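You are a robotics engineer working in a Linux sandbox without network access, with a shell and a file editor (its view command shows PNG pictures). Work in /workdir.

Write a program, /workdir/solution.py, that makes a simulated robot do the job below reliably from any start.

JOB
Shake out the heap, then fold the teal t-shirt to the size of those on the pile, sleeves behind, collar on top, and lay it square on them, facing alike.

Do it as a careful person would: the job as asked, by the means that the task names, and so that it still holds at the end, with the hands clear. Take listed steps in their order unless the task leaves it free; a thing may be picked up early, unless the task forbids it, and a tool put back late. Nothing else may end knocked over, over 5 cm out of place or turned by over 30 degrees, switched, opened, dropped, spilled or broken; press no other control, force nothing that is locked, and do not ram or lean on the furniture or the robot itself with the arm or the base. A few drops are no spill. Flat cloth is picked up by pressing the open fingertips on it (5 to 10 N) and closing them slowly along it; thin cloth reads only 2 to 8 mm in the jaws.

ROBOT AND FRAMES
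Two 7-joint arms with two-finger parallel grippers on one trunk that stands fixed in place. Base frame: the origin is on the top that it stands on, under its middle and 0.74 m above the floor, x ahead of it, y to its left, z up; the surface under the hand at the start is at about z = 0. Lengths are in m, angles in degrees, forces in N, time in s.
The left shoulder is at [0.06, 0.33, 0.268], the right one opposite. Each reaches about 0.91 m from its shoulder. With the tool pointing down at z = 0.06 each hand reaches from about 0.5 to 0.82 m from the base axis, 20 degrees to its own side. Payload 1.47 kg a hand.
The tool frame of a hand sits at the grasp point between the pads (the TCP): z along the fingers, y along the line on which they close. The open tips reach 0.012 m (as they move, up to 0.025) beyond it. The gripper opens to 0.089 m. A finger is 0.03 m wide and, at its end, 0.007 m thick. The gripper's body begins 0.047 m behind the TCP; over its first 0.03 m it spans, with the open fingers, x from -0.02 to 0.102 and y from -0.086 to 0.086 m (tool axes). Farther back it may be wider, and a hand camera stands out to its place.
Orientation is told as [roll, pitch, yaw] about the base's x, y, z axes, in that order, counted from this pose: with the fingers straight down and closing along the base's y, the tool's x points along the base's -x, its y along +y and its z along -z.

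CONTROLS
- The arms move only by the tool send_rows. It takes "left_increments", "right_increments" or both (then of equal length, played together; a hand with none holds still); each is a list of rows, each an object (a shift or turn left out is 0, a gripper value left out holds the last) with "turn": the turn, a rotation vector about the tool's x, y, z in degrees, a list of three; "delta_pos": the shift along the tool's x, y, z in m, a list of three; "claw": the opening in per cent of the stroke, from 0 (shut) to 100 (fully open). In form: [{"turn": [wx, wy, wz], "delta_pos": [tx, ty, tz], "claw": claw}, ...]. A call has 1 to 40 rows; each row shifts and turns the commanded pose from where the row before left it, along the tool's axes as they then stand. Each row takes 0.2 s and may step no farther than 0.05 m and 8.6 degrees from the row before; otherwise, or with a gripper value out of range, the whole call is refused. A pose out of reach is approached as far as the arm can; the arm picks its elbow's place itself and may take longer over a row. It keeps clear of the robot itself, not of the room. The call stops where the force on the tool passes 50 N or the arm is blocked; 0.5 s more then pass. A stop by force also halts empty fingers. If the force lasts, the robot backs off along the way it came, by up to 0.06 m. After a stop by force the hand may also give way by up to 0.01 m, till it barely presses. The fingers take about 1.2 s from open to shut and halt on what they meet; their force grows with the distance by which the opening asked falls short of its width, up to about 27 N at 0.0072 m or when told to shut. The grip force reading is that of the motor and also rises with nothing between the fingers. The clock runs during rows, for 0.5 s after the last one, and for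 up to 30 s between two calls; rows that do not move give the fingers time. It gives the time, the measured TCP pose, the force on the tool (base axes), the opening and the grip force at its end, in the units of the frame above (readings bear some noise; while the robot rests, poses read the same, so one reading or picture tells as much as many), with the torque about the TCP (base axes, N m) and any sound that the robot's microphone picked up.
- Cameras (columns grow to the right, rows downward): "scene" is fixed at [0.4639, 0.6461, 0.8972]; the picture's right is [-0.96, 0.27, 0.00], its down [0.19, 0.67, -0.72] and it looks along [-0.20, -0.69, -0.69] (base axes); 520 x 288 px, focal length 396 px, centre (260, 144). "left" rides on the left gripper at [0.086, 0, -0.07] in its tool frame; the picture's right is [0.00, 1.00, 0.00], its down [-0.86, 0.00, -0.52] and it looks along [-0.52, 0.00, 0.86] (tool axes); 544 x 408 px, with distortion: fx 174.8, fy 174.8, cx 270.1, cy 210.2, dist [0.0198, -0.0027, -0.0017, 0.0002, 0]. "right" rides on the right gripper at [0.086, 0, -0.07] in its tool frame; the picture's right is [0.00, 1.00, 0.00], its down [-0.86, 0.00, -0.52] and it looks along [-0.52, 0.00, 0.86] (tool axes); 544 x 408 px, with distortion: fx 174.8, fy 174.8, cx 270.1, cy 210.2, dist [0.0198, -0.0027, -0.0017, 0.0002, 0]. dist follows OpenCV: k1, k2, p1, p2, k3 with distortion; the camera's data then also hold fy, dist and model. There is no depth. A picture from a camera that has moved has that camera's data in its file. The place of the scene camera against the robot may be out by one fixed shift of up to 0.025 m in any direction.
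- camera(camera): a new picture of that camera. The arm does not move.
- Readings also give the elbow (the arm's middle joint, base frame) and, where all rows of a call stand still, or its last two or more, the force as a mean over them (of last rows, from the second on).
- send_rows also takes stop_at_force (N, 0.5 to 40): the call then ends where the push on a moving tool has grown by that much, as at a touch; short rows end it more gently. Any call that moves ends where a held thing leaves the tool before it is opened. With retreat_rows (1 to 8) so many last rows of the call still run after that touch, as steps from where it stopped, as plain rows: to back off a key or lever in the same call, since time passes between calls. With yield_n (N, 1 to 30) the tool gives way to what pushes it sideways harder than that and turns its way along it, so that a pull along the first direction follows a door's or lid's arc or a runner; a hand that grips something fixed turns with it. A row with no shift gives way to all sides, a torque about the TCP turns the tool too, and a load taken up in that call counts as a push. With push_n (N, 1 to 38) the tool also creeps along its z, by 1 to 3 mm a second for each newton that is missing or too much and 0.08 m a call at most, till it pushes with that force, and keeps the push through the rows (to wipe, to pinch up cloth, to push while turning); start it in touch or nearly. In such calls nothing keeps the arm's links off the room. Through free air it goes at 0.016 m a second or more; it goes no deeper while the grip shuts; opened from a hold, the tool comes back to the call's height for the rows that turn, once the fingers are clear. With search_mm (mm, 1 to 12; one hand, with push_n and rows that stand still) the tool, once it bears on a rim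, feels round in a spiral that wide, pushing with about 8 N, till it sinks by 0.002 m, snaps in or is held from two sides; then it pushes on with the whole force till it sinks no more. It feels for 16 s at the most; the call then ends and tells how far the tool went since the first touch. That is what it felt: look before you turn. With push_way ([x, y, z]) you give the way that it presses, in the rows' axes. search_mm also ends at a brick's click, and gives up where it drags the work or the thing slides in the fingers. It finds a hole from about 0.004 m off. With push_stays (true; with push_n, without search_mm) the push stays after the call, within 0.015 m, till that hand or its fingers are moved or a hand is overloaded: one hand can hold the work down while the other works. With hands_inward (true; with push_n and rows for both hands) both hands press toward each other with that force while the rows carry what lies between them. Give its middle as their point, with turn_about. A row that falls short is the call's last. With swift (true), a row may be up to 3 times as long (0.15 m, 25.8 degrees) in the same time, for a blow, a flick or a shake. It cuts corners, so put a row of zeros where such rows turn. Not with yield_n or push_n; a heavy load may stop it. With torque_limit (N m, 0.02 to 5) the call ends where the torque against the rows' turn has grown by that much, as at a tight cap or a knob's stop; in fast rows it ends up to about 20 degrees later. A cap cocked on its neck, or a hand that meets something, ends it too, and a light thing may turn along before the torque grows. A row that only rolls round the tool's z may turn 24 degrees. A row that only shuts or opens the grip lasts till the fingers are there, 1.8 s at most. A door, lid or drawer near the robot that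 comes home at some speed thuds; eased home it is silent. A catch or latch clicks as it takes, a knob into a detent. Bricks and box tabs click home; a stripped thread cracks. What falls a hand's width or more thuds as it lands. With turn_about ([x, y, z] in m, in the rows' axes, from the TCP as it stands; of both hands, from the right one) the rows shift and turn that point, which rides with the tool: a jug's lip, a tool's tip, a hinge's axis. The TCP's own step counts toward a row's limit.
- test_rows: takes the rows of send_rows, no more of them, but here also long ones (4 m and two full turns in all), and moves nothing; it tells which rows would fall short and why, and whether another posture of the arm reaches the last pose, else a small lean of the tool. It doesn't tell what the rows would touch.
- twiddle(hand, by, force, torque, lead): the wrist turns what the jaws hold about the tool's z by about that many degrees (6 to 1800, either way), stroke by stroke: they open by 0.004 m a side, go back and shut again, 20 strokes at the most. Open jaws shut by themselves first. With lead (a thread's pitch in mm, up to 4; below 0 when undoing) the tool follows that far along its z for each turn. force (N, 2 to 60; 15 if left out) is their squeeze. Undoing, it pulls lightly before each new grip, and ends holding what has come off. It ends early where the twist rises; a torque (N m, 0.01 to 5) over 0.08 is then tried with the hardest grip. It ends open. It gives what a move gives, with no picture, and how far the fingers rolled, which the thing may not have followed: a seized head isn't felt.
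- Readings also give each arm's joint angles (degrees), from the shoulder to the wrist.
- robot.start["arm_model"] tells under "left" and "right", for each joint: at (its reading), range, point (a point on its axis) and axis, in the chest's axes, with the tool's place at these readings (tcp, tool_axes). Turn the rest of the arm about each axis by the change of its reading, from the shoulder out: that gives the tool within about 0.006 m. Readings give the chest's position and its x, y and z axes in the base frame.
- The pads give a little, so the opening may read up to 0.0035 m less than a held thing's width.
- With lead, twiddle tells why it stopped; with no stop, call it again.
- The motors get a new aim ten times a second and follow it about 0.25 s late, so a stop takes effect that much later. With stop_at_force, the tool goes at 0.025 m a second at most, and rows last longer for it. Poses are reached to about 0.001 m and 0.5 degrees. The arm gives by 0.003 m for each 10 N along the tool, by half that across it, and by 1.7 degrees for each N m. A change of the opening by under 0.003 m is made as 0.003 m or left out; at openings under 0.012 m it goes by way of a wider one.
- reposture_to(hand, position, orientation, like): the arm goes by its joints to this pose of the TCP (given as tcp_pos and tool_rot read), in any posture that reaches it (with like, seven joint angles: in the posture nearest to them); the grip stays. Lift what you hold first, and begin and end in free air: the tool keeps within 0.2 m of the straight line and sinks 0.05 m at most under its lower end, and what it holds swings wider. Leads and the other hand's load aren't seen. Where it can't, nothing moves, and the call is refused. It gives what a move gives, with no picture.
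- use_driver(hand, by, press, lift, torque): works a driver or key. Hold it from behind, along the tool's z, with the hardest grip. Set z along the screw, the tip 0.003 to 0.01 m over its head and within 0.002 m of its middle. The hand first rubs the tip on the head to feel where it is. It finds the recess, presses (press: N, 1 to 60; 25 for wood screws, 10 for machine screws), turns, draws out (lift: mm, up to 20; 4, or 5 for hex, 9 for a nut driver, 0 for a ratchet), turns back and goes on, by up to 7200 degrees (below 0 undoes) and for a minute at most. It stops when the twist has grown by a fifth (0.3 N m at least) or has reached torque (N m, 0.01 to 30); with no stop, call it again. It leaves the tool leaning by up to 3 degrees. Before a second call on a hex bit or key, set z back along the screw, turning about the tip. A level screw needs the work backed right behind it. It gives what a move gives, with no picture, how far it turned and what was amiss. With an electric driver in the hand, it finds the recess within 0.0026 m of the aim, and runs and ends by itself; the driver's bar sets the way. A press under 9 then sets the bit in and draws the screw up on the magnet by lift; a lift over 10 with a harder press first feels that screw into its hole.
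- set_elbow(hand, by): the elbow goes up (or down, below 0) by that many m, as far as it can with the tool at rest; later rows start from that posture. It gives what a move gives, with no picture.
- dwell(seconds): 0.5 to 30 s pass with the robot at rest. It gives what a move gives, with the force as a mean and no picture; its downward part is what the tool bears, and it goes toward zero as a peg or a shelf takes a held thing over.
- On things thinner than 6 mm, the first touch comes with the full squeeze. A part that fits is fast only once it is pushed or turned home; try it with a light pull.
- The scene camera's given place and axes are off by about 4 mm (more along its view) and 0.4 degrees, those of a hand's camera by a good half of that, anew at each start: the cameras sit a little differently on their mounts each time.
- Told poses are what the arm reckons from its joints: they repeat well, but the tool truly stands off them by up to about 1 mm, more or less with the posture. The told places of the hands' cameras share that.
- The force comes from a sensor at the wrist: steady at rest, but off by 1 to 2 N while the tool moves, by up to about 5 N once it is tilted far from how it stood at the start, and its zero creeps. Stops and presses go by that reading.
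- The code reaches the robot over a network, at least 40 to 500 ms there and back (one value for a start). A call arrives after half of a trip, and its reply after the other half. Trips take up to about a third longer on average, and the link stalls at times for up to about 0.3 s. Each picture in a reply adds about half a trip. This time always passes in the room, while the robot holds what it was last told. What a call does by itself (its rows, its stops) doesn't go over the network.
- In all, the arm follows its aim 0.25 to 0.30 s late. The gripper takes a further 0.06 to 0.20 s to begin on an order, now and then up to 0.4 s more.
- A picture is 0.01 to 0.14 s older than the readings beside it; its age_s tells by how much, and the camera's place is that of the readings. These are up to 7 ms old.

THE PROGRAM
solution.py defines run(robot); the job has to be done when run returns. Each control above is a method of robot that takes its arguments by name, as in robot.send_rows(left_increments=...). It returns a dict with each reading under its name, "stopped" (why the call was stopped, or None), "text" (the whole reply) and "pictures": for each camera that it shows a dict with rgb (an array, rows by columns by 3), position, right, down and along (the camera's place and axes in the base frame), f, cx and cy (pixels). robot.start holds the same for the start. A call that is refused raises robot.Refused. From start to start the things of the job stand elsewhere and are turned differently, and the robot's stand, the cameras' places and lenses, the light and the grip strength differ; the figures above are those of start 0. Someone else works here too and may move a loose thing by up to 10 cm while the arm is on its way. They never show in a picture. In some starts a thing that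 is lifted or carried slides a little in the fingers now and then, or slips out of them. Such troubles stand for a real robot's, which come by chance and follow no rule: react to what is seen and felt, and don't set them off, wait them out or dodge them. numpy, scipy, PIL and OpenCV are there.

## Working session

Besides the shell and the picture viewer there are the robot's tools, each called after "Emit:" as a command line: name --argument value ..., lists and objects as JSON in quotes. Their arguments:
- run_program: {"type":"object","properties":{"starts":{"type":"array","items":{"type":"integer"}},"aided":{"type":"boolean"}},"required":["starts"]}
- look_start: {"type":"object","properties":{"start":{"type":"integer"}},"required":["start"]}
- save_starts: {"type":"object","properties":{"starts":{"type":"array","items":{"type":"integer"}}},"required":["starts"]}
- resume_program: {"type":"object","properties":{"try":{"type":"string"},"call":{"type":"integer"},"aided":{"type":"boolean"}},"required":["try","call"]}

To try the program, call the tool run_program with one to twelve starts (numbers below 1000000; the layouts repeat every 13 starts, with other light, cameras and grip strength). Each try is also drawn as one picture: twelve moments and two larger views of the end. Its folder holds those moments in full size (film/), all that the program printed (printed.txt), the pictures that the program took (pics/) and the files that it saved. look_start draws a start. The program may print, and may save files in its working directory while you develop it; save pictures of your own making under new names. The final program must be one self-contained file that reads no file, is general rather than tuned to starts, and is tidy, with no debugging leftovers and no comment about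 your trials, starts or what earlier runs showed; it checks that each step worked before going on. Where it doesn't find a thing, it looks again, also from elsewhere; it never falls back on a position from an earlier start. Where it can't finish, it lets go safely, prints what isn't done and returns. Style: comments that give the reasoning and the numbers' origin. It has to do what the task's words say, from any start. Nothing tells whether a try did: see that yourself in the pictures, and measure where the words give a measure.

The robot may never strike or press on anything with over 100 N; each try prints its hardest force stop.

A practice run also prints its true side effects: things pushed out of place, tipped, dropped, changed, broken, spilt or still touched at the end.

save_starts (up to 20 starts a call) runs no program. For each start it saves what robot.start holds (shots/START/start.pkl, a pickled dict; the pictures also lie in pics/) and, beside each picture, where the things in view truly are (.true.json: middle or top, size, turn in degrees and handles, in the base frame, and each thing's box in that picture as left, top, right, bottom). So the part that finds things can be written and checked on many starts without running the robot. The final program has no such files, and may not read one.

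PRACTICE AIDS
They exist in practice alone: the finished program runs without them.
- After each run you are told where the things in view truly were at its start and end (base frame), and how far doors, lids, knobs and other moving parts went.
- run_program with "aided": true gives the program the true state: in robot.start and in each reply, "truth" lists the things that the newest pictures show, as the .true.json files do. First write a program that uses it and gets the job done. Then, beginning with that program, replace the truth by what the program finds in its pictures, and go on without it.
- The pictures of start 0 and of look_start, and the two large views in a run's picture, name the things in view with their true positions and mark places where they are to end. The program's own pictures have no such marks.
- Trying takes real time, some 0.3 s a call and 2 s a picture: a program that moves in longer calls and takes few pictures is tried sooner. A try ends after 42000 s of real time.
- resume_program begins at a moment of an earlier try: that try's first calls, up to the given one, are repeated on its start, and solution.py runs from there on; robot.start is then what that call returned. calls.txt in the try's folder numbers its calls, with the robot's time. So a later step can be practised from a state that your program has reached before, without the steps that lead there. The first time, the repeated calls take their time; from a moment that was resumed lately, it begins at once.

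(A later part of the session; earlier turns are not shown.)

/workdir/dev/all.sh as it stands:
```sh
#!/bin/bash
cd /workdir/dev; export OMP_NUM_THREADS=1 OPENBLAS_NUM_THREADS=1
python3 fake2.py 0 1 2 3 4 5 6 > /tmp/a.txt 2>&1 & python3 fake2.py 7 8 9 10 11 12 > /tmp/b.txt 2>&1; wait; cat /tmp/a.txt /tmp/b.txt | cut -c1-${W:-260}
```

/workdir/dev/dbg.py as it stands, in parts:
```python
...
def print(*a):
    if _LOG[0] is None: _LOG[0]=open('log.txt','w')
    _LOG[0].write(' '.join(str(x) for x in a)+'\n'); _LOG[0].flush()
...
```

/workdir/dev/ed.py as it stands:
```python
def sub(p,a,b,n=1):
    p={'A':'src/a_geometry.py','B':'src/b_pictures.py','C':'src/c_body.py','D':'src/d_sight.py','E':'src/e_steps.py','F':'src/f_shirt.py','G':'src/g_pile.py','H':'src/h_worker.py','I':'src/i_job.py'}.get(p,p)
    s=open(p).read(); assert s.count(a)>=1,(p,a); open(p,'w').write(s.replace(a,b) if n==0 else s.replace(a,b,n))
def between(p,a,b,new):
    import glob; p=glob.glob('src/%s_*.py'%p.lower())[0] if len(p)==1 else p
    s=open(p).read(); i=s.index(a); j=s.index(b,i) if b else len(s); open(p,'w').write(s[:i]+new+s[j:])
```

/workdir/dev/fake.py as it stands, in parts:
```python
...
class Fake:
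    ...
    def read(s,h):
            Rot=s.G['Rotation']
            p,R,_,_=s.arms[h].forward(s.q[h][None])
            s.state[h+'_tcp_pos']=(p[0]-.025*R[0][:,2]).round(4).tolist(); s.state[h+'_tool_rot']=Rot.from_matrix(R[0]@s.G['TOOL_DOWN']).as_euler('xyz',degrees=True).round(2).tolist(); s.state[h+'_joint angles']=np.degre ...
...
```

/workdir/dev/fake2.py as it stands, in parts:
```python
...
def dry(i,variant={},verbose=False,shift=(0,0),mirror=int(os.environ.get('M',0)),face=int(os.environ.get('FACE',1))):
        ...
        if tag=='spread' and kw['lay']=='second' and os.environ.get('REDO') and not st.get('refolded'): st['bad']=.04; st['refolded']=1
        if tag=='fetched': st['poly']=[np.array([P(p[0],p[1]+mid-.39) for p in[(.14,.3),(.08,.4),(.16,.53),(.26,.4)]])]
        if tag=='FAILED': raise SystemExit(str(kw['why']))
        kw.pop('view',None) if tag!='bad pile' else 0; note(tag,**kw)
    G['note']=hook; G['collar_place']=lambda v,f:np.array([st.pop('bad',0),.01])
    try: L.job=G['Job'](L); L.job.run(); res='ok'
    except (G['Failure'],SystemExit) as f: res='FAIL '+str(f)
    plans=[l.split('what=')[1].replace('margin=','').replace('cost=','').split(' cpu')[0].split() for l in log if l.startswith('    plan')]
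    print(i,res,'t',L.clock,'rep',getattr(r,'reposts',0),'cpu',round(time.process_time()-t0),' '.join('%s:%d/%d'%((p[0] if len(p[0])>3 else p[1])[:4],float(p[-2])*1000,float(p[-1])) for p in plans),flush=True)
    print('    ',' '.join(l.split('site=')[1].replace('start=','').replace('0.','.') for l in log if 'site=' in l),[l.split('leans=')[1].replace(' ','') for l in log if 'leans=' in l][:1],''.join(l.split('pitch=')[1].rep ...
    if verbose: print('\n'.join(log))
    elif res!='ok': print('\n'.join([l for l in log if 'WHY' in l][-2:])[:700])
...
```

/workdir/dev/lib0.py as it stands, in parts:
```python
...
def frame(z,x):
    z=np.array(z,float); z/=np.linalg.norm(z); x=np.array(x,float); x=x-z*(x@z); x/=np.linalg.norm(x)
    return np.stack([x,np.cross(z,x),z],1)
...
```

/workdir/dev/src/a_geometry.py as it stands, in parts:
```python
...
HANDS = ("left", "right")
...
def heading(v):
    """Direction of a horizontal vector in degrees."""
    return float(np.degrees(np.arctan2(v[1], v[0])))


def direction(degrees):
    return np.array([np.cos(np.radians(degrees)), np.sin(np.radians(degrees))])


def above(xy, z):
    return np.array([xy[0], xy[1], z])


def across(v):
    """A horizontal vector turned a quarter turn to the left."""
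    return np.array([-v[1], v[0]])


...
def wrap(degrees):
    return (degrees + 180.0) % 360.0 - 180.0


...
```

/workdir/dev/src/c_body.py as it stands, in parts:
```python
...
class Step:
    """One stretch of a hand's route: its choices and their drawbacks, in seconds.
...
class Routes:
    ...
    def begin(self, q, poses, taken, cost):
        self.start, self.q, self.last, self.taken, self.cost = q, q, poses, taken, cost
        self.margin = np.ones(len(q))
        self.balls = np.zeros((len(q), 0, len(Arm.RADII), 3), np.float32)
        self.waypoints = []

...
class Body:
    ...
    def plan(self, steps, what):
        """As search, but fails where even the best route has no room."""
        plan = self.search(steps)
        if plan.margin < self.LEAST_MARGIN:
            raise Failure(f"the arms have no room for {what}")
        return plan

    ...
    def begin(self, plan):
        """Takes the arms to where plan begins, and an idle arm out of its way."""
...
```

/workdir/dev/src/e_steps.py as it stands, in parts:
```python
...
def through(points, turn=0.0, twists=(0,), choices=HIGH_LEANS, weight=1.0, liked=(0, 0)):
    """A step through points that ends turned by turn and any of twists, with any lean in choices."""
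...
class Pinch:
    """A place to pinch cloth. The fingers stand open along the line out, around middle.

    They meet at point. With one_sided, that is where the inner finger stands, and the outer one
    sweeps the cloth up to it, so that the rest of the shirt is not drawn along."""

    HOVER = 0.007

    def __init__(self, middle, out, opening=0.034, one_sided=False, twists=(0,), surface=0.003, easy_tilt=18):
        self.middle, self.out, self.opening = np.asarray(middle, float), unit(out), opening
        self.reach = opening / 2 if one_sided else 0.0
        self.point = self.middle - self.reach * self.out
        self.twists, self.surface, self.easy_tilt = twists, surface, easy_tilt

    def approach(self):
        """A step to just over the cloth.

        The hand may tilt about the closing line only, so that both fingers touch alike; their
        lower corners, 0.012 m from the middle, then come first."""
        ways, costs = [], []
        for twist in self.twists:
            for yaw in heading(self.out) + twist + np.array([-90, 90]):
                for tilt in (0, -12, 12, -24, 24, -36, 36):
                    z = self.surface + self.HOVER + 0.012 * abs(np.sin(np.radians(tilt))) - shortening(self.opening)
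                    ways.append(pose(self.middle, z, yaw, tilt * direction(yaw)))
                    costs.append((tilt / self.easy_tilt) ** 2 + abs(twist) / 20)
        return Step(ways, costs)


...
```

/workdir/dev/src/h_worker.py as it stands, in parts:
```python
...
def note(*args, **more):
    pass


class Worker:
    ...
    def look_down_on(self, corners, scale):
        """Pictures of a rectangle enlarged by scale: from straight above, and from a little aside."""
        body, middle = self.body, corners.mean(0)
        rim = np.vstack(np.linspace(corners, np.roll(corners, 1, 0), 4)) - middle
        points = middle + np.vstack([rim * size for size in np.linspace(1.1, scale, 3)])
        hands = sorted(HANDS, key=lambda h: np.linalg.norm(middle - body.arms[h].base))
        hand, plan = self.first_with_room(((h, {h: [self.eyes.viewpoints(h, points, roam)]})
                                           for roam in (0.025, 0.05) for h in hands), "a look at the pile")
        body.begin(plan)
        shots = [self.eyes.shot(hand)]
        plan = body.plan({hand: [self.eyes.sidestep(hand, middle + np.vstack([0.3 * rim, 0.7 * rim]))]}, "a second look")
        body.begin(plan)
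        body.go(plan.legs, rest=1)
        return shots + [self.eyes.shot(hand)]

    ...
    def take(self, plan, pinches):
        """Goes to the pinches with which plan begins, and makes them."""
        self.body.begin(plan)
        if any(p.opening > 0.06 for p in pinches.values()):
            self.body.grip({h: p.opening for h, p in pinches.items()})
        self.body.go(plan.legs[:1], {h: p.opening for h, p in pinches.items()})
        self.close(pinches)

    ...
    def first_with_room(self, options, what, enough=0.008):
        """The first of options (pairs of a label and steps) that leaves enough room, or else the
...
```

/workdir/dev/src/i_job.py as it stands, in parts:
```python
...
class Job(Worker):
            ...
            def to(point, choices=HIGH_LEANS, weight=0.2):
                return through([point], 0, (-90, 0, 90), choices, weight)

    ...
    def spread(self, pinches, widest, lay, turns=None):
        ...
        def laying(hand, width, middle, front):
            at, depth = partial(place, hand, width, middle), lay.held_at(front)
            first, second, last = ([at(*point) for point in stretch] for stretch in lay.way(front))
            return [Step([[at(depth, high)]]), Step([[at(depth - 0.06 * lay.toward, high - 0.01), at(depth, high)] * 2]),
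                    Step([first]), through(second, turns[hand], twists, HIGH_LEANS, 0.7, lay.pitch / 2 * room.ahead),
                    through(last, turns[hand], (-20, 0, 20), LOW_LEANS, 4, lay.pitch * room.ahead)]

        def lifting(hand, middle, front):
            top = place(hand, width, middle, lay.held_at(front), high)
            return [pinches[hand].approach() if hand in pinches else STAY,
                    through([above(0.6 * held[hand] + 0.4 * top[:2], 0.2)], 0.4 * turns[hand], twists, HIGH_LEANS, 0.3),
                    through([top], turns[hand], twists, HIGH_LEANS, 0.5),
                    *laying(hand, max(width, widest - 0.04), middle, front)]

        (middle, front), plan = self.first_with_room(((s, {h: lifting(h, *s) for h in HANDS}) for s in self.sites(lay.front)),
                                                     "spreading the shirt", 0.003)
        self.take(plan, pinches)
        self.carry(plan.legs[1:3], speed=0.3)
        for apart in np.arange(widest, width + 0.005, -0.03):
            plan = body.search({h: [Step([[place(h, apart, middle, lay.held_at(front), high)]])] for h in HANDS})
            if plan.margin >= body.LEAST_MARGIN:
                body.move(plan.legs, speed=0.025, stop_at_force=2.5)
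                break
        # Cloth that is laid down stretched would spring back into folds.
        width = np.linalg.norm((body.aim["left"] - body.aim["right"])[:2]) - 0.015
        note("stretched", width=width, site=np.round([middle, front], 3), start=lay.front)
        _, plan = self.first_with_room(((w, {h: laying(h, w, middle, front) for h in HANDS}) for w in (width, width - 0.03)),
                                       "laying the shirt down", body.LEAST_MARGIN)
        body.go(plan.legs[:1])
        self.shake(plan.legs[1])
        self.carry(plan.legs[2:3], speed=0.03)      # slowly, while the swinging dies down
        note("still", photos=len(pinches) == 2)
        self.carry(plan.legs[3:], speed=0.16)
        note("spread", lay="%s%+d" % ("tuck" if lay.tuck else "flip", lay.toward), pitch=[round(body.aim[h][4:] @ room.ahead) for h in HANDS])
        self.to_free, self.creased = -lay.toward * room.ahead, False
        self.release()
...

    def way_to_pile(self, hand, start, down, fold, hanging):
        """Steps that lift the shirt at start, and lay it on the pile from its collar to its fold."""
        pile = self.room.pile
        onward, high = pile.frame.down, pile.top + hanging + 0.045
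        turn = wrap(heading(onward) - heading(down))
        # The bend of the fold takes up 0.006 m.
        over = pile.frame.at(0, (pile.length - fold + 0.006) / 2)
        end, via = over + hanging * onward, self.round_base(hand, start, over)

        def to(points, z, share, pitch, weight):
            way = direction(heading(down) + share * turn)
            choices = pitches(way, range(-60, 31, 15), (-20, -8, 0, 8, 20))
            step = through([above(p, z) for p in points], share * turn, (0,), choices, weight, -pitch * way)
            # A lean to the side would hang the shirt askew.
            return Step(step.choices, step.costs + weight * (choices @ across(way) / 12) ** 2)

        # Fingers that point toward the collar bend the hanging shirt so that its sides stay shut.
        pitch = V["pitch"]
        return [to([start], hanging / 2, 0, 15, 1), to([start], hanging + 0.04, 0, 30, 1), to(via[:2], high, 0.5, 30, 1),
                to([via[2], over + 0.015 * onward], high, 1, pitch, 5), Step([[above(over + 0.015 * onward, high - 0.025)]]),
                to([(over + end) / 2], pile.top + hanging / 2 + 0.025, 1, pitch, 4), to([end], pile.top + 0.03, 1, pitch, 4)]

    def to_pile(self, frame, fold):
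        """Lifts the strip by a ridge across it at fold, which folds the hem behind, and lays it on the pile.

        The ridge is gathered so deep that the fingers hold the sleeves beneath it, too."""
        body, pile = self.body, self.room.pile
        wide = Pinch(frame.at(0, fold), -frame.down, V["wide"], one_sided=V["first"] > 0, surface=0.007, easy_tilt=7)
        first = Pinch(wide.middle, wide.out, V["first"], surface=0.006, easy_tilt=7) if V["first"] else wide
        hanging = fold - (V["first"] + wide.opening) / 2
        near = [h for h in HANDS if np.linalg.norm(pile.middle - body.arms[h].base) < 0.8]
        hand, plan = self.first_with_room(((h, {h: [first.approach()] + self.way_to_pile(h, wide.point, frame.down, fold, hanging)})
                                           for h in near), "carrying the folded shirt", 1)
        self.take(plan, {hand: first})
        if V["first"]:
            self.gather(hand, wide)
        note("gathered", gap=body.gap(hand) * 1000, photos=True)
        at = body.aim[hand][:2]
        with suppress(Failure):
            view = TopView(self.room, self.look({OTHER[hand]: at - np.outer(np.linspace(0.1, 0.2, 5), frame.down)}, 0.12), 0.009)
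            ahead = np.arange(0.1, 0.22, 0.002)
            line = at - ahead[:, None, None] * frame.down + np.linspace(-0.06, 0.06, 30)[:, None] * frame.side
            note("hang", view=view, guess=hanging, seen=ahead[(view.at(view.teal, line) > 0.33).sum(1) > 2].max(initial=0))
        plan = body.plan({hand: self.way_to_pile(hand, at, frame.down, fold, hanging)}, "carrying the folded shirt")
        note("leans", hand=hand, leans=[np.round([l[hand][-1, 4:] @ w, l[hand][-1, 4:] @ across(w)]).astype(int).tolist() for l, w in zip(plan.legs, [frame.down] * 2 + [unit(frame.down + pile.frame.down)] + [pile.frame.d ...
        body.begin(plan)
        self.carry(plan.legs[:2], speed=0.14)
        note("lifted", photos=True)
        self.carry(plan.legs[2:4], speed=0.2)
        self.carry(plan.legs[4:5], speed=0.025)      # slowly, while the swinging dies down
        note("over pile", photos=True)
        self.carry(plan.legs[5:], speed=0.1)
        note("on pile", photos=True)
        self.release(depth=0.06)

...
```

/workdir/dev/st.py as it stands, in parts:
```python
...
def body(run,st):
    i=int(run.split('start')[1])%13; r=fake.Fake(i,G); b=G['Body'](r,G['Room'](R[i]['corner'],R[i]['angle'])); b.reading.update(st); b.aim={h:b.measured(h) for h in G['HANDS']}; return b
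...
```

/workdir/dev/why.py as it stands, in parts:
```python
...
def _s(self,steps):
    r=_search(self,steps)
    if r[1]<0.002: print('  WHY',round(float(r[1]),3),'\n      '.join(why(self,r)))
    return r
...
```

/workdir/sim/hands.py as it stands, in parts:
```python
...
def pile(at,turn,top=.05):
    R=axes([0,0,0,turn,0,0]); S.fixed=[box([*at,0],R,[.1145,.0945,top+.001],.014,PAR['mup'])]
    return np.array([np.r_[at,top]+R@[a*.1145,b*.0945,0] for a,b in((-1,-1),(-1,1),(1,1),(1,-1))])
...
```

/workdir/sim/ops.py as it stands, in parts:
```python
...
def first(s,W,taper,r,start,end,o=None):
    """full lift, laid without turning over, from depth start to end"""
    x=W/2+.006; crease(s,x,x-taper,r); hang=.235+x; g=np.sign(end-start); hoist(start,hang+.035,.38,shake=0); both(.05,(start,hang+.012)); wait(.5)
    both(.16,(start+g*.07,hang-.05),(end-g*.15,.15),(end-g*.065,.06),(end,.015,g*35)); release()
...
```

View /workdir/dev/m2.png

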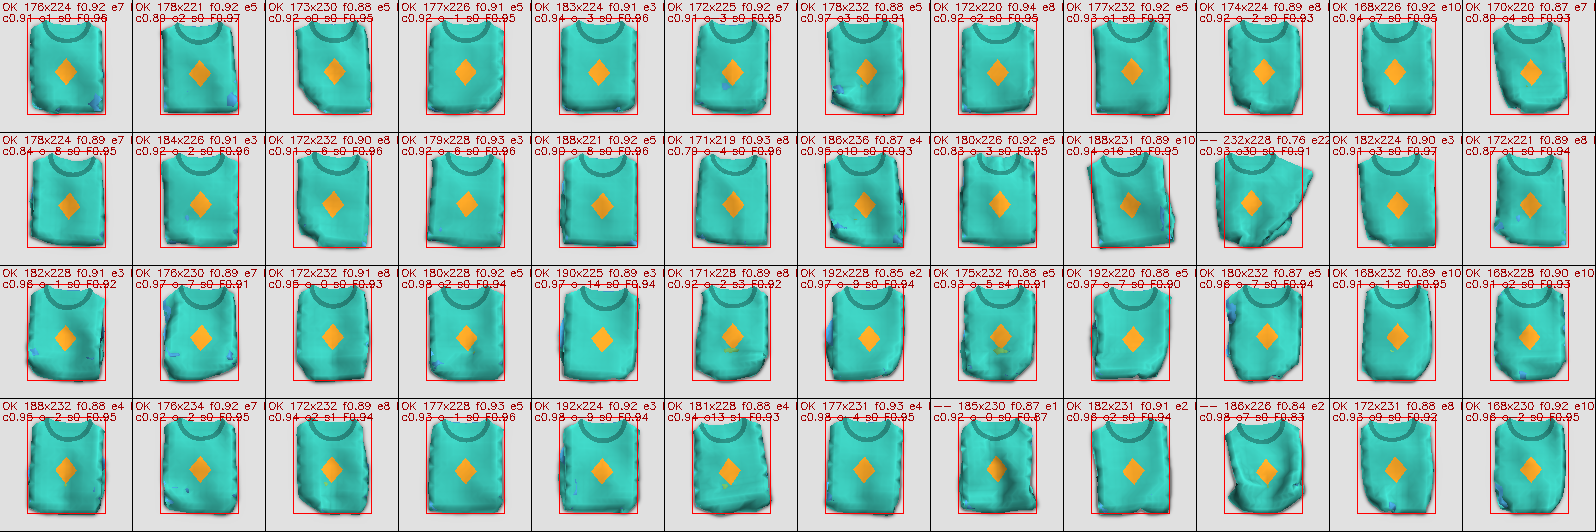

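```bash
cd /workdir/dev; sed -i 's/if r\[1\]<0.002/if r[1]<0.004/' why.py; python3 - <<'E'
from ed import *
sub('E','def approach(self):','def approach(self, tilts=TILTS):')
sub('E','    HOVER = 0.007\n','    HOVER = 0.007\n    TILTS = (0, -12, 12, -24, 24, -36, 36)\n')
sub('E','for tilt in (0, -12, 12, -24, 24, -36, 36):','for tilt in tilts:')
sub('I','easy_tilt=7','easy_tilt=16',0)
sub('I','{h: [first.approach()] +','{h: [first.approach([tilt])] +')
sub('I','for h in near), "carrying','for h in near for tilt in Pinch.TILTS), "carrying')
sub('I','''            step = through([above(p, z) for p in points], share * turn, (0,), choices, weight, -pitch * way)
            # A lean to the side would hang the shirt askew.
            return Step(step.choices, step.costs + weight * (choices @ across(way) / 12) ** 2)
''','''            # A lean to the side would hang the shirt askew.
            return Step(through([above(p, z) for p in points], share * turn, (0,), choices).choices,
                        weight * (((choices @ way + pitch) / 30) ** 2 + (choices @ across(way) / 10) ** 2))
''')
sub('I','hanging / 2, 0, 15, 1), to([start], hanging + 0.04, 0, 30, 1), to(via[:2], high, 0.5, 30, 1)','hanging / 2, 0, 15, 0.7), to([start], hanging + 0.04, 0, 30, 0.7), to(via[:2], high, 0.5, 30, 0.7)')
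sub('I','0.025, 1, pitch, 4), to([end], pile.top + 0.03, 1, pitch, 4)','0.025, 1, pitch - 5, 3), to([end], pile.top + 0.03, 1, pitch - 10, 3)')
s=open('fake2.py').read()
s=s.replace("    print(i,res,","    c=[p for p in plans if p[0]=='carrying']; plans=[p for p in plans if p[0]!='carrying' and p[1]!='look']+sorted(c,key=lambda p:float(p[-1]))[:3]\n    print(i,res,")
open('fake2.py','w').write(s)
E
export OMP_NUM_THREADS=1; (VERB=1 SITE=1 python3 fake2.py 6 >/tmp/6.txt &  VERB=1 SITE=1 python3 fake2.py 11 >/tmp/11.txt; wait); for i in 6 11; do head -2 /tmp/$i.txt; grep -A3 "WHY 0.00" /tmp/$i.txt | grep -v "^\[\|plan" | head -8 | cut -c1-170; done
```

```text
6 ok t 184.3 rep 36 cpu 24 lift:15/10 spre:5/25 layi:14/11 spre:2/31 spre:2/33 spre:2/32 spre:2/29 spre:2/30 spre:2/29 spre:2/28 spre:2/29 spre:2/28 spre:2/29 spre:13/31 layi:15/15 spre:3/25 layi:10/11 fold:19/23 carr:29/9 carr:24/11 carr:16/13
     [.392 .36 ] .360 [.357 .285] .375 [.392 .399] .405 ['[[-15,-12],[-15,-12],[-15,-12],[-44,-13],[-44,-13],[-30,-13],[-15,-12]]'] [20,14][-34,-4][7,8][-11,0]
  WHY 0.002 left nimble[0] 0.003 at 40/41 d0.38 r0.23 z0.01 yaw135 lean[-32.  17.] q[27, -7, 32, 164, 26, 58, -7]
      right nimble[0] 0.007 at 40/41 d0.38 r0.56 z0.01 yaw-83 lean[  2. -27.] q[82, -6, -7, 160, -12, 52, -14]
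  WHY 0.002 left shelf[7] 0.006 at 3/40 d0.08 r0.18 z0.08 yaw109 lean[ 2. 21.] q[23, -14, 0, 155, -26, 49, -29]
      left nimble[0] 0.003 at 39/40 d0.38 r0.19 z0.01 yaw137 lean[-28.  27.] q[40, -6, 24, 165, 17, 60, 7]
  WHY 0.002 left shelf[7] 0.008 at 3/41 d0.08 r0.19 z0.08 yaw97 lean[ 3. 18.] q[23, -16, 0, 157, -25, 46, -42]
      left nimble[0] 0.006 at 40/41 d0.38 r0.26 z0.01 yaw135 lean[-32.  17.] q[24, -1, 37, 158, 23, 57, -3]
  WHY 0.002 left nimble[0] 0.004 at 39/40 d0.35 r0.23 z0.01 yaw135 lean[-32.  17.] q[26, -5, 30, 162, 21, 58, -8]
  WHY 0.002 left shelf[7] 0.006 at 3/39 d0.08 r0.18 z0.08 yaw109 lean[ 2. 21.] q[23, -14, 0, 155, -26, 49, -29]
11 ok t 179.5 rep 34 cpu 27 lift:18/12 spre:4/24 layi:10/14 spre:2/31 spre:2/32 spre:2/32 spre:2/28 spre:2/28 spre:2/29 spre:2/27 spre:2/28 spre:2/28 spre:2/29 spre:2/28 spre:2/31 layi:21/13 spre:12/23 layi:11/11 fold:21/22 carr:3/13 carr:2/14 carr:4/16
     [.364 .36 ] .360 [.364 .33 ] .375 [.364 .403] .405 ['[[-14,-16],[-28,-17],[-28,-25],[-42,-27],[-42,-27],[-42,-27],[-28,-25]]'] [8,11][-4,-23][8,3][6,-11]
  WHY 0.004 right nimble[0] 0.004 at 37/38 d0.06 r0.58 z0.01 yaw-105 lean[  8. -22.] q[46, 0, -26, 155, -45, 34, -15]
--
  WHY 0.002 left nimble[0] 0.007 at 40/41 d0.38 r0.20 z0.01 yaw-277 lean[ 1. 27.] q[81, -6, -7, 160, -12, 52, -13]
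      right nimble[0] 0.003 at 40/41 d0.38 r0.53 z0.01 yaw-134 lean[-32. -17.] q[27, -6, 32, 163, 24, 58, -8]
  WHY 0.002 right shelf[7] 0.008 at 3/41 d0.08 r0.57 z0.08 yaw-96 lean[  3. -18.] q[23, -14, 0, 155, -25, 46, -42]
      right nimble[0] 0.006 at 40/41 d0.38 r0.49 z0.01 yaw-134 lean[-32. -17.] q[24, 0, 37, 157, 22, 57, -3]
  WHY 0.002 right nimble[0] 0.002 at 40/41 d0.38 r0.56 z0.01 yaw-136 lean[-28. -27.] q[26, -6, 37, 164, 17, 60, 4]
  WHY 0.002 right nimble[0] 0.005 at 39/40 d0.35 r0.53 z0.01 yaw-134 lean[-32. -17.] q[25, -5, 29, 162, 20, 58, -8]
```

```bash
cd /workdir/dev; sed -i 's/if r\[1\]<0.004/if r[1]<0.002/' why.py; python3 - <<'E'
from ed import *
sub('I','"spreading the shirt", 0.003)','"spreading the shirt", body.LEAST_MARGIN)')
sub('I','''        _, plan = self.first_with_room(((w, {h: laying(h, w, middle, front) for h in HANDS}) for w in (width, width - 0.03)),
''','''        _, plan = self.first_with_room(((w, {h: laying(h, w, middle, front - less) for h in HANDS})
                                        for w in (width, width - 0.03) for less in (0, 0.03, 0.07)),
''')
E
export W=215; SITE=1 M=1 ./all.sh | sed 's/lift.*fold/fold/; s/\[\.[0-9 ]* \.36 *\] .360//'; SITE=1 M=-1 FACE=0 ./all.sh | sed 's/lift.*fold/fold/; s/\[\.[0-9 ]* \.36 *\] .360//'
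```

```text
0 ok t 183.5 rep 38 cpu 13 fold:12/20 carr:4/12 carr:3/12 carr:4/12
      [.4   .375] .375 [.4   .405] .405 ['[[0,-4],[-30,-13],[-15,-12],[-44,-13],[-44,-13],[-44,-13],[-30,-13]]'] [10,11][-3,-23][8,0][-1,-4]
1 ok t 177.5 rep 37 cpu 15 fold:30/7 carr:9/9 carr:30/10 carr:29/11
      [.404 .375] .375 [.404 .387] .405 ['[[-14,-16],[-28,-17],[-42,-27],[-42,-27],[-42,-27],[-28,-25],[-14,-24]]'] [22,15][-9,-8][10,10][-28,-15]
2 ok t 178.7 rep 34 cpu 13 fold:19/17 carr:13/8 carr:13/10 carr:9/10
      [.391 .375] .375 [.391 .405] .405 ['[[0,-4],[-15,-12],[-15,-12],[-44,-13],[-44,-13],[-44,-13],[-30,-13]]'] [7,20][-1,-25][0,0][-4,7]
3 ok t 186.7 rep 43 cpu 14 fold:17/20 carr:30/5 carr:18/8 carr:9/9
      [.401 .375] .375 [.401 .405] .405 ['[[-15,-12],[-30,-13],[-15,-12],[-44,-13],[-44,-13],[-44,-13],[-30,-13]]'] [14,14][-17,-34][0,8][-17,1]
4 ok t 191.7 rep 42 cpu 14 fold:24/20 carr:3/12 carr:2/12 carr:6/16
      [.402 .375] .375 [.402 .403] .405 ['[[0,-4],[-30,-13],[-15,-12],[-44,-13],[-44,-13],[-44,-13],[-30,-13]]'] [14,23][-24,-28][14,0][6,-10]
5 ok t 195.9 rep 49 cpu 18 fold:27/6 carr:14/14 carr:3/19 carr:3/38
      [.47  .375] .375 [.47  .405] .405 ['[[-13,36],[-13,36],[-26,38],[-51,43],[-51,43],[-38,39],[0,36]]'] [26,25][-18,15][3,13][-11,-29]
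6 ok t 181.6 rep 39 cpu 13 fold:14/24 carr:24/10 carr:9/10 carr:22/11
      [.392 .375] .375 [.392 .399] .405 ['[[0,-12],[-15,-12],[-15,-12],[-44,-13],[-44,-13],[-30,-13],[-15,-12]]'] [20,14][11,-21][0,8][-17,0]
7 ok t 184.0 rep 40 cpu 16 fold:27/9 carr:12/6 carr:7/11 carr:19/16
      [.47  .375] .375 [.47  .402] .405 ['[[-15,-12],[-30,-5],[-44,-13],[-44,-13],[-44,-13],[-30,-13],[-15,-12]]'] [22,15][-32,30][0,11][-3,-30]
8 ok t 184.8 rep 39 cpu 26 fold:30/13 carr:6/12 carr:4/14 carr:18/21
      [.453 .375] .375 [.453 .405] .405 ['[[-14,24],[-14,24],[-28,25],[-42,27],[-42,27],[-28,25],[0,24]]'] [28,21][-1,-24][10,15][6,1]
9 ok t 186.9 rep 41 cpu 15 fold:20/21 carr:8/13 carr:17/14 carr:9/15
      [.402 .375] .375 [.402 .399] .405 ['[[-14,-16],[-28,-17],[-28,-25],[-42,-27],[-42,-27],[-28,-25],[-28,-25]]'] [22,9][-19,-35][0,0][-5,7]
10 ok t 185.3 rep 37 cpu 15 fold:17/22 carr:25/13 carr:9/15 carr:18/15
      [.383 .375] .375 [.383 .405] .405 ['[[-15,-12],[-30,-13],[-30,-13],[-30,-13],[-30,-13],[-15,-12],[0,-12]]'] [25,14][2,-24][0,8][-18,1]
11 ok t 180.3 rep 36 cpu 13 fold:21/22 carr:3/13 carr:2/14 carr:4/16
      [.364 .375] .375 [.364 .403] .405 ['[[-14,-16],[-28,-17],[-28,-25],[-42,-27],[-42,-27],[-42,-27],[-28,-25]]'] [8,11][-4,-23][8,0][6,-11]
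12 ok t 187.0 rep 39 cpu 13 fold:16/20 carr:27/5 carr:23/6 carr:9/9
      [.393 .375] .375 [.393 .405] .405 ['[[-15,-12],[-15,-12],[-15,-12],[-44,-13],[-44,-13],[-44,-13],[-44,-13]]'] [24,14][-18,-35][0,6][13,-27]
0 ok t 195.7 rep 44 cpu 14 fold:16/14 carr:4/45 carr:6/62 carr:-15/192
      [.4   .419] .420 [.4   .355] .355 ['[[-44,-13],[-59,-14],[0,-4],[-15,-12],[-15,-12],[-15,-12],[0,-12]]'] [10,11][17,12][-12,-34][-14,-28]
1 ok t 187.5 rep 40 cpu 16 fold:27/6 carr:16/15 carr:8/18 carr:11/19
      [.404 .387] .420 [.404 .355] .355 ['[[-14,24],[-14,24],[-14,24],[-28,25],[-28,25],[-28,25],[0,24]]'] [22,15][20,15][10,15][-29,-15]
2 ok t 197.1 rep 44 cpu 24 fold:25/9 carr:6/32 carr:7/33 carr:2/33
      [.391 .415] .420 [.391 .355] .355 ['[[-15,-12],[-15,-12],[-15,-4],[-15,-12],[-15,-12],[-15,-12],[0,-12]]'] [7,20][21,10][-35,-16][-27,-15]
3 ok t 203.9 rep 50 cpu 30 fold:18/13 carr:3/30 carr:12/31 carr:7/41
      [.401 .42 ] .420 [.401 .355] .355 ['[[-28,-25],[-14,-16],[0,-16],[-28,-25],[-28,-25],[-14,-24],[-14,-24]]'] [14,14][6,14][-34,-11][-26,-15]
4 FAIL the arms have no room for carrying the folded shirt t 139.9 rep 29 cpu 13 fold:15/13 carr:-6/178 carr:-31/212 carr:-31/221
      [.402 .403] .420 [.402 .355] .355 [] [14,23][9,23][-18,5][-28,-29]
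  WHY -0.031 right side[12] -0.027 at 36/37 d0.45 r0.97 z0.08 yaw-85 lean[-36.  37.] q[28, -125, -70, 125, -60, 174, -85]
      right post[25] 0.002 at 1/37 d0.27 r0.40 z0.02 yaw-188 lean[36. -5.] q[37, 6, 44, 152, -65, 45, 145]
      right lim[1] -0.027 at 36/37 d0.45 r0.97 z0.08 yaw-85 lean[-36.  37.] q[28, -125, -70, 125, -60, 174, -85]
      right nimble[0] 0.002 at 0/37 d0.27 r0.40 z0.05 yaw-188 lean[36. -5.] q[39, -5, 43, 154, -52, 43, 133]
  WHY -0.042 right shelf[7] -0.011 at 18/39 d0.20 r0.59 z0.26 yaw-147 lean[ 17. -57.] q[103, -17, -31, 135, -36, 114, 48]
      right lim[1] -0.042 at 38/39 d0.45 r0.97 z0.08 yaw-85 lean[ 36. -37.] q[100, -133, 87, 142, 7, 192, -63]
      right own[
5 ok t 190.5 rep 46 cpu 17 fold:22/6 carr:3/18 carr:12/19 carr:3/19
      [.47 .42] .420 [.47  .355] .355 ['[[0,28],[13,36],[-13,28],[-51,43],[-51,43],[-38,39],[-13,28]]'] [26,25][13,25][23,29][-29,-15]
6 ok t 178.7 rep 35 cpu 33 fold:13/17 carr:26/14 carr:26/15 carr:12/16
      [.392 .399] .420 [.392 .355] .355 ['[[0,0],[-15,0],[-15,0],[-45,0],[-45,0],[-30,0],[-15,-8]]'] [20,14][6,8][5,-18][-26,-18]
7 ok t 194.2 rep 47 cpu 16 fold:28/6 carr:29/16 carr:3/19 carr:20/20
      [.47  .402] .420 [.47  .355] .355 ['[[-14,24],[-28,25],[-14,24],[-28,25],[-28,25],[-14,24],[0,24]]'] [22,15][11,22][14,30][-29,-15]
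8 ok t 185.6 rep 37 cpu 14 fold:16/9 carr:8/13 carr:7/13 carr:10/14
      [.453 .42 ] .420 [.453 .355] .355 ['[[0,24],[-14,24],[-28,25],[-42,27],[-42,27],[-28,25],[0,24]]'] [28,21][11,11][-15,-20][-29,-29]
9 ok t 195.3 rep 42 cpu 17 fold:17/13 carr:29/17 carr:24/18 carr:19/20
      [.402 .399] .420 [.402 .355] .355 ['[[-15,-12],[-15,-12],[-15,-12],[-30,-13],[-30,-13],[-15,-12],[0,-12]]'] [22,9][7,9][-35,-17][-27,-14]
10 ok t 175.1 rep 32 cpu 36 fold:17/13 carr:26/13 carr:25/13 carr:24/14
      [.383 .42 ] .420 [.383 .355] .355 ['[[-15,0],[-15,0],[-30,0],[-30,0],[-30,0],[-15,0],[0,0]]'] [25,14][6,14][-34,-11][-13,-15]
11 ok t 184.8 rep 40 cpu 15 fold:14/16 carr:3/33 carr:3/38 carr:-14/191
      [.364 .403] .420 [.364 .355] .355 ['[[-44,-13],[-59,-14],[-45,-5],[0,-12],[0,-12],[15,-12],[30,-13]]'] [8,11][8,24][-18,6][-14,-28]
12 ok t 199.6 rep 43 cpu 16 fold:18/13 carr:27/16 carr:27/17 carr:16/19
      [.393 .411] .420 [.393 .355] .355 ['[[-30,-13],[-30,-13],[-15,-12],[-44,-13],[-44,-13],[-44,-13],[-30,-13]]'] [24,14][6,9][-35,-17][-27,-15]
```

```bash
cd /workdir/dev; python3 - <<'E'
from ed import *
sub('I','def way_to_pile(self, hand, start, down, fold, hanging):','def way_to_pile(self, hand, turn, start, fold, hanging):')
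sub('I','''        turn = wrap(heading(onward) - heading(down))
''','')
sub('I','direction(heading(down) + share * turn)','direction(heading(onward) + (share - 1) * turn)')
between('I','        return [to([start], hanging / 2','                to([(over','''        return [to([start], hanging / 2, 0, 15, 0.7), to([start], hanging + 0.04, 0, 30, 0.7),
                *(to([place], high, share, 30, 0.5) for place, share in zip(via, (0.25, 0.5, 0.75))),
                to([over + 0.015 * onward], high, 1, pitch, 5), Step([[above(over + 0.015 * onward, high - 0.025)]]),
''')
between('I','        near = [h for h in HANDS if np','        self.take(plan, {hand: first})','''
        def options():
            for hand, arm in body.arms.items():
                # The wrist cannot turn all round, so the longer way may be the only one.
                swing = wrap(heading(pile.middle - arm.base) - heading(wide.point - arm.base))
                for turn in wrap(heading(pile.frame.down) - heading(frame.down)) + np.array([0, -360, 360]):
                    if abs(turn - swing) < 240 and np.linalg.norm(pile.middle - arm.base) < 0.8:
                        way = self.way_to_pile(hand, turn, wide.point, fold, hanging)
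                        yield from (((hand, turn), {hand: [first.approach([tilt])] + way}) for tilt in Pinch.TILTS)

        (hand, turn), plan = self.first_with_room(options(), "carrying the folded shirt", 1)
''')
sub('I','self.way_to_pile(hand, at, frame.down, fold, hanging)','self.way_to_pile(hand, turn, at, fold, hanging)')
between('I','        note("leans"','        body.begin(plan)','''        note("leans", leans=[hand, round(turn)] + [np.round([l[hand][-1, 4:] @ w, l[hand][-1, 4:] @ across(w)]).astype(int).tolist() for l, w in zip(plan.legs, direction(heading(frame.down) + turn * np.array([0, 0, .25, .5, .75, 1, 1, 1, 1])).T)])
''')
sub('I','plan.legs[2:4], speed=0.2','plan.legs[2:6], speed=0.2')
sub('I','plan.legs[4:5], speed=0.025','plan.legs[6:7], speed=0.025')
sub('I','plan.legs[5:], speed=0.1)','plan.legs[7:], speed=0.1)')
E
export W=235; SITE=1 M=-1 FACE=0 ./all.sh | sed 's/lift.*fold/fold/; s/\[\.[0-9 ]* \.36 *\] .360.*\[["'"'"']\[/[/'
```

```text
0 ok t 196.9 rep 41 cpu 15 fold:16/14 carr:26/11 carr:13/14 carr:17/15
     ['right',-283,[-15,-12],[-15,-12],[0,-12],[-15,-4],[-15,-12],[-44,-13],[-44,-13],[-44,-13],[-30,-13]]"] [10,11][17,12][-12,-34][-14,-28]
1 ok t 195.3 rep 43 cpu 21 fold:27/6 carr:6/15 carr:14/16 carr:14/17
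     ['left',-246,[-14,24],[-28,25],[-14,16],[-28,25],[-28,33],[-42,27],[-42,27],[-42,27],[-28,17]]"] [22,15][20,15][10,15][-29,-15]
2 ok t 197.9 rep 40 cpu 18 fold:25/9 carr:25/13 carr:9/13 carr:12/18
     ['right',-267,[-15,-12],[-30,-13],[0,-12],[-15,-4],[-15,-12],[-44,-13],[-44,-13],[-44,-13],[-44,-13]]"] [7,20][21,10][-35,-16][-27,-15]
3 ok t 204.7 rep 44 cpu 25 fold:18/13 carr:18/13 carr:26/14 carr:8/17
     ['right',-272,[-14,-24],[-28,-25],[-28,-25],[-14,-24],[-14,-24],[-42,-27],[-42,-27],[-42,-27],[-42,-27]]"] [14,14][6,14][-34,-11][-26,-15]
4 ok t 195.3 rep 42 cpu 15 fold:15/13 carr:12/11 carr:5/14 carr:12/14
     ['right',-247,[-30,0],[-45,-8],[0,0],[-30,0],[-30,0],[-45,0],[-45,0],[-45,0],[-30,0]]"] [14,23][9,23][-18,5][-28,-29]
5 ok t 190.1 rep 46 cpu 20 fold:22/6 carr:3/19 carr:14/19 carr:6/20
     ['right',91,[0,28],[13,36],[13,28],[-13,28],[-38,39],[-51,43],[-51,43],[-38,39],[-13,28]]"] [26,25][13,25][23,29][-29,-15]
6 ok t 180.6 rep 35 cpu 34 fold:13/17 carr:26/14 carr:26/15 carr:7/17
     ['right',80,[-15,0],[-15,0],[-30,0],[-15,0],[-15,0],[-45,0],[-45,0],[-30,0],[-15,0]]"] [20,14][6,8][5,-18][-26,-18]
7 ok t 199.1 rep 47 cpu 22 fold:28/6 carr:24/7 carr:25/11 carr:3/14
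     ['left',-243,[-14,24],[-28,25],[-14,16],[-14,24],[-28,25],[-42,27],[-42,27],[-42,27],[-28,25]]"] [22,15][11,22][14,30][-29,-15]
8 ok t 183.7 rep 37 cpu 18 fold:16/9 carr:8/11 carr:8/12 carr:8/14
     ['left',83,[-14,24],[-28,25],[-28,25],[-28,25],[-28,33],[-42,27],[-42,27],[-28,25],[0,24]]"] [28,21][11,11][-15,-20][-29,-29]
9 ok t 183.6 rep 35 cpu 38 fold:17/13 carr:25/18 carr:20/19 carr:19/19
     ['right',106,[-15,0],[-15,0],[-30,0],[-30,0],[-15,0],[-30,0],[-30,0],[-15,0],[0,-8]]"] [22,9][7,9][-35,-17][-27,-14]
10 ok t 175.3 rep 32 cpu 39 fold:17/13 carr:27/12 carr:25/13 carr:23/15
     ['right',74,[-15,0],[-15,0],[-30,0],[-30,0],[-30,0],[-30,0],[-30,0],[-15,0],[0,0]]"] [25,14][6,14][-34,-11][-13,-15]
11 ok t 190.8 rep 42 cpu 15 fold:14/16 carr:7/15 carr:2/17 carr:3/32
     ['right',-266,[-15,-12],[-15,-20],[0,-12],[-15,-4],[-30,-13],[-44,-13],[-44,-13],[-44,-13],[-30,-13]]"] [8,11][8,24][-18,6][-14,-28]
12 ok t 194.3 rep 40 cpu 16 fold:18/13 carr:21/15 carr:27/15 carr:27/17
     ['right',-240,[-15,-12],[-15,-12],[0,-12],[0,-12],[-30,-13],[-44,-13],[-44,-13],[-30,-13],[-30,-13]]"] [24,14][6,9][-35,-17][-27,-15]
```

```bash
cd /workdir; ls dev dev/src; wc -l dev/src/*
```

```text
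dev:
all.sh
big.py
build.sh
common.py
crop.py
dbg.py
diag.pkl
e1.py
e2.py
e3.py
e4.py
e5.py
e6.py
e7.py
ed.py
fake.py
fake2.py
flap.py
flap2.py
harness.py
lib0.py
m.png
m0.png
m1.png
m2.png
m_left.png
m_right.png
m_scene.png
mkh.py
mont.py
mt.py
o0.png
o1.png
o1.py
odd.py
old
ph.py
piles.pkl
pin.py
rooms.pkl
seq.py
sm.py
src
st.py
start9.py
t1.py
t10.py
t11.py
t12.py
t13.py
t14.py
t15.py
t16.py
t17.py
t18.py
t19.py
t2.py
t20.py
t21.py
t22.py
t23.py
t3.py
t4.py
t5.py
t6.py
t7.py
t8.py
t9.py
tf.py
tf2.py
tr.py
var1.py
vcat.py
viz.py
vs.py
why.py

dev/src:
a_geometry.py
b_pictures.py
c_body.py
d_sight.py
e_steps.py
f_shirt.py
g_pile.py
h_worker.py
i_job.py
   258 dev/src/a_geometry.py
    92 dev/src/b_pictures.py
   426 dev/src/c_body.py
   135 dev/src/d_sight.py
    89 dev/src/e_steps.py
   245 dev/src/f_shirt.py
    79 dev/src/g_pile.py
   205 dev/src/h_worker.py
   396 dev/src/i_job.py
  1925 total
```

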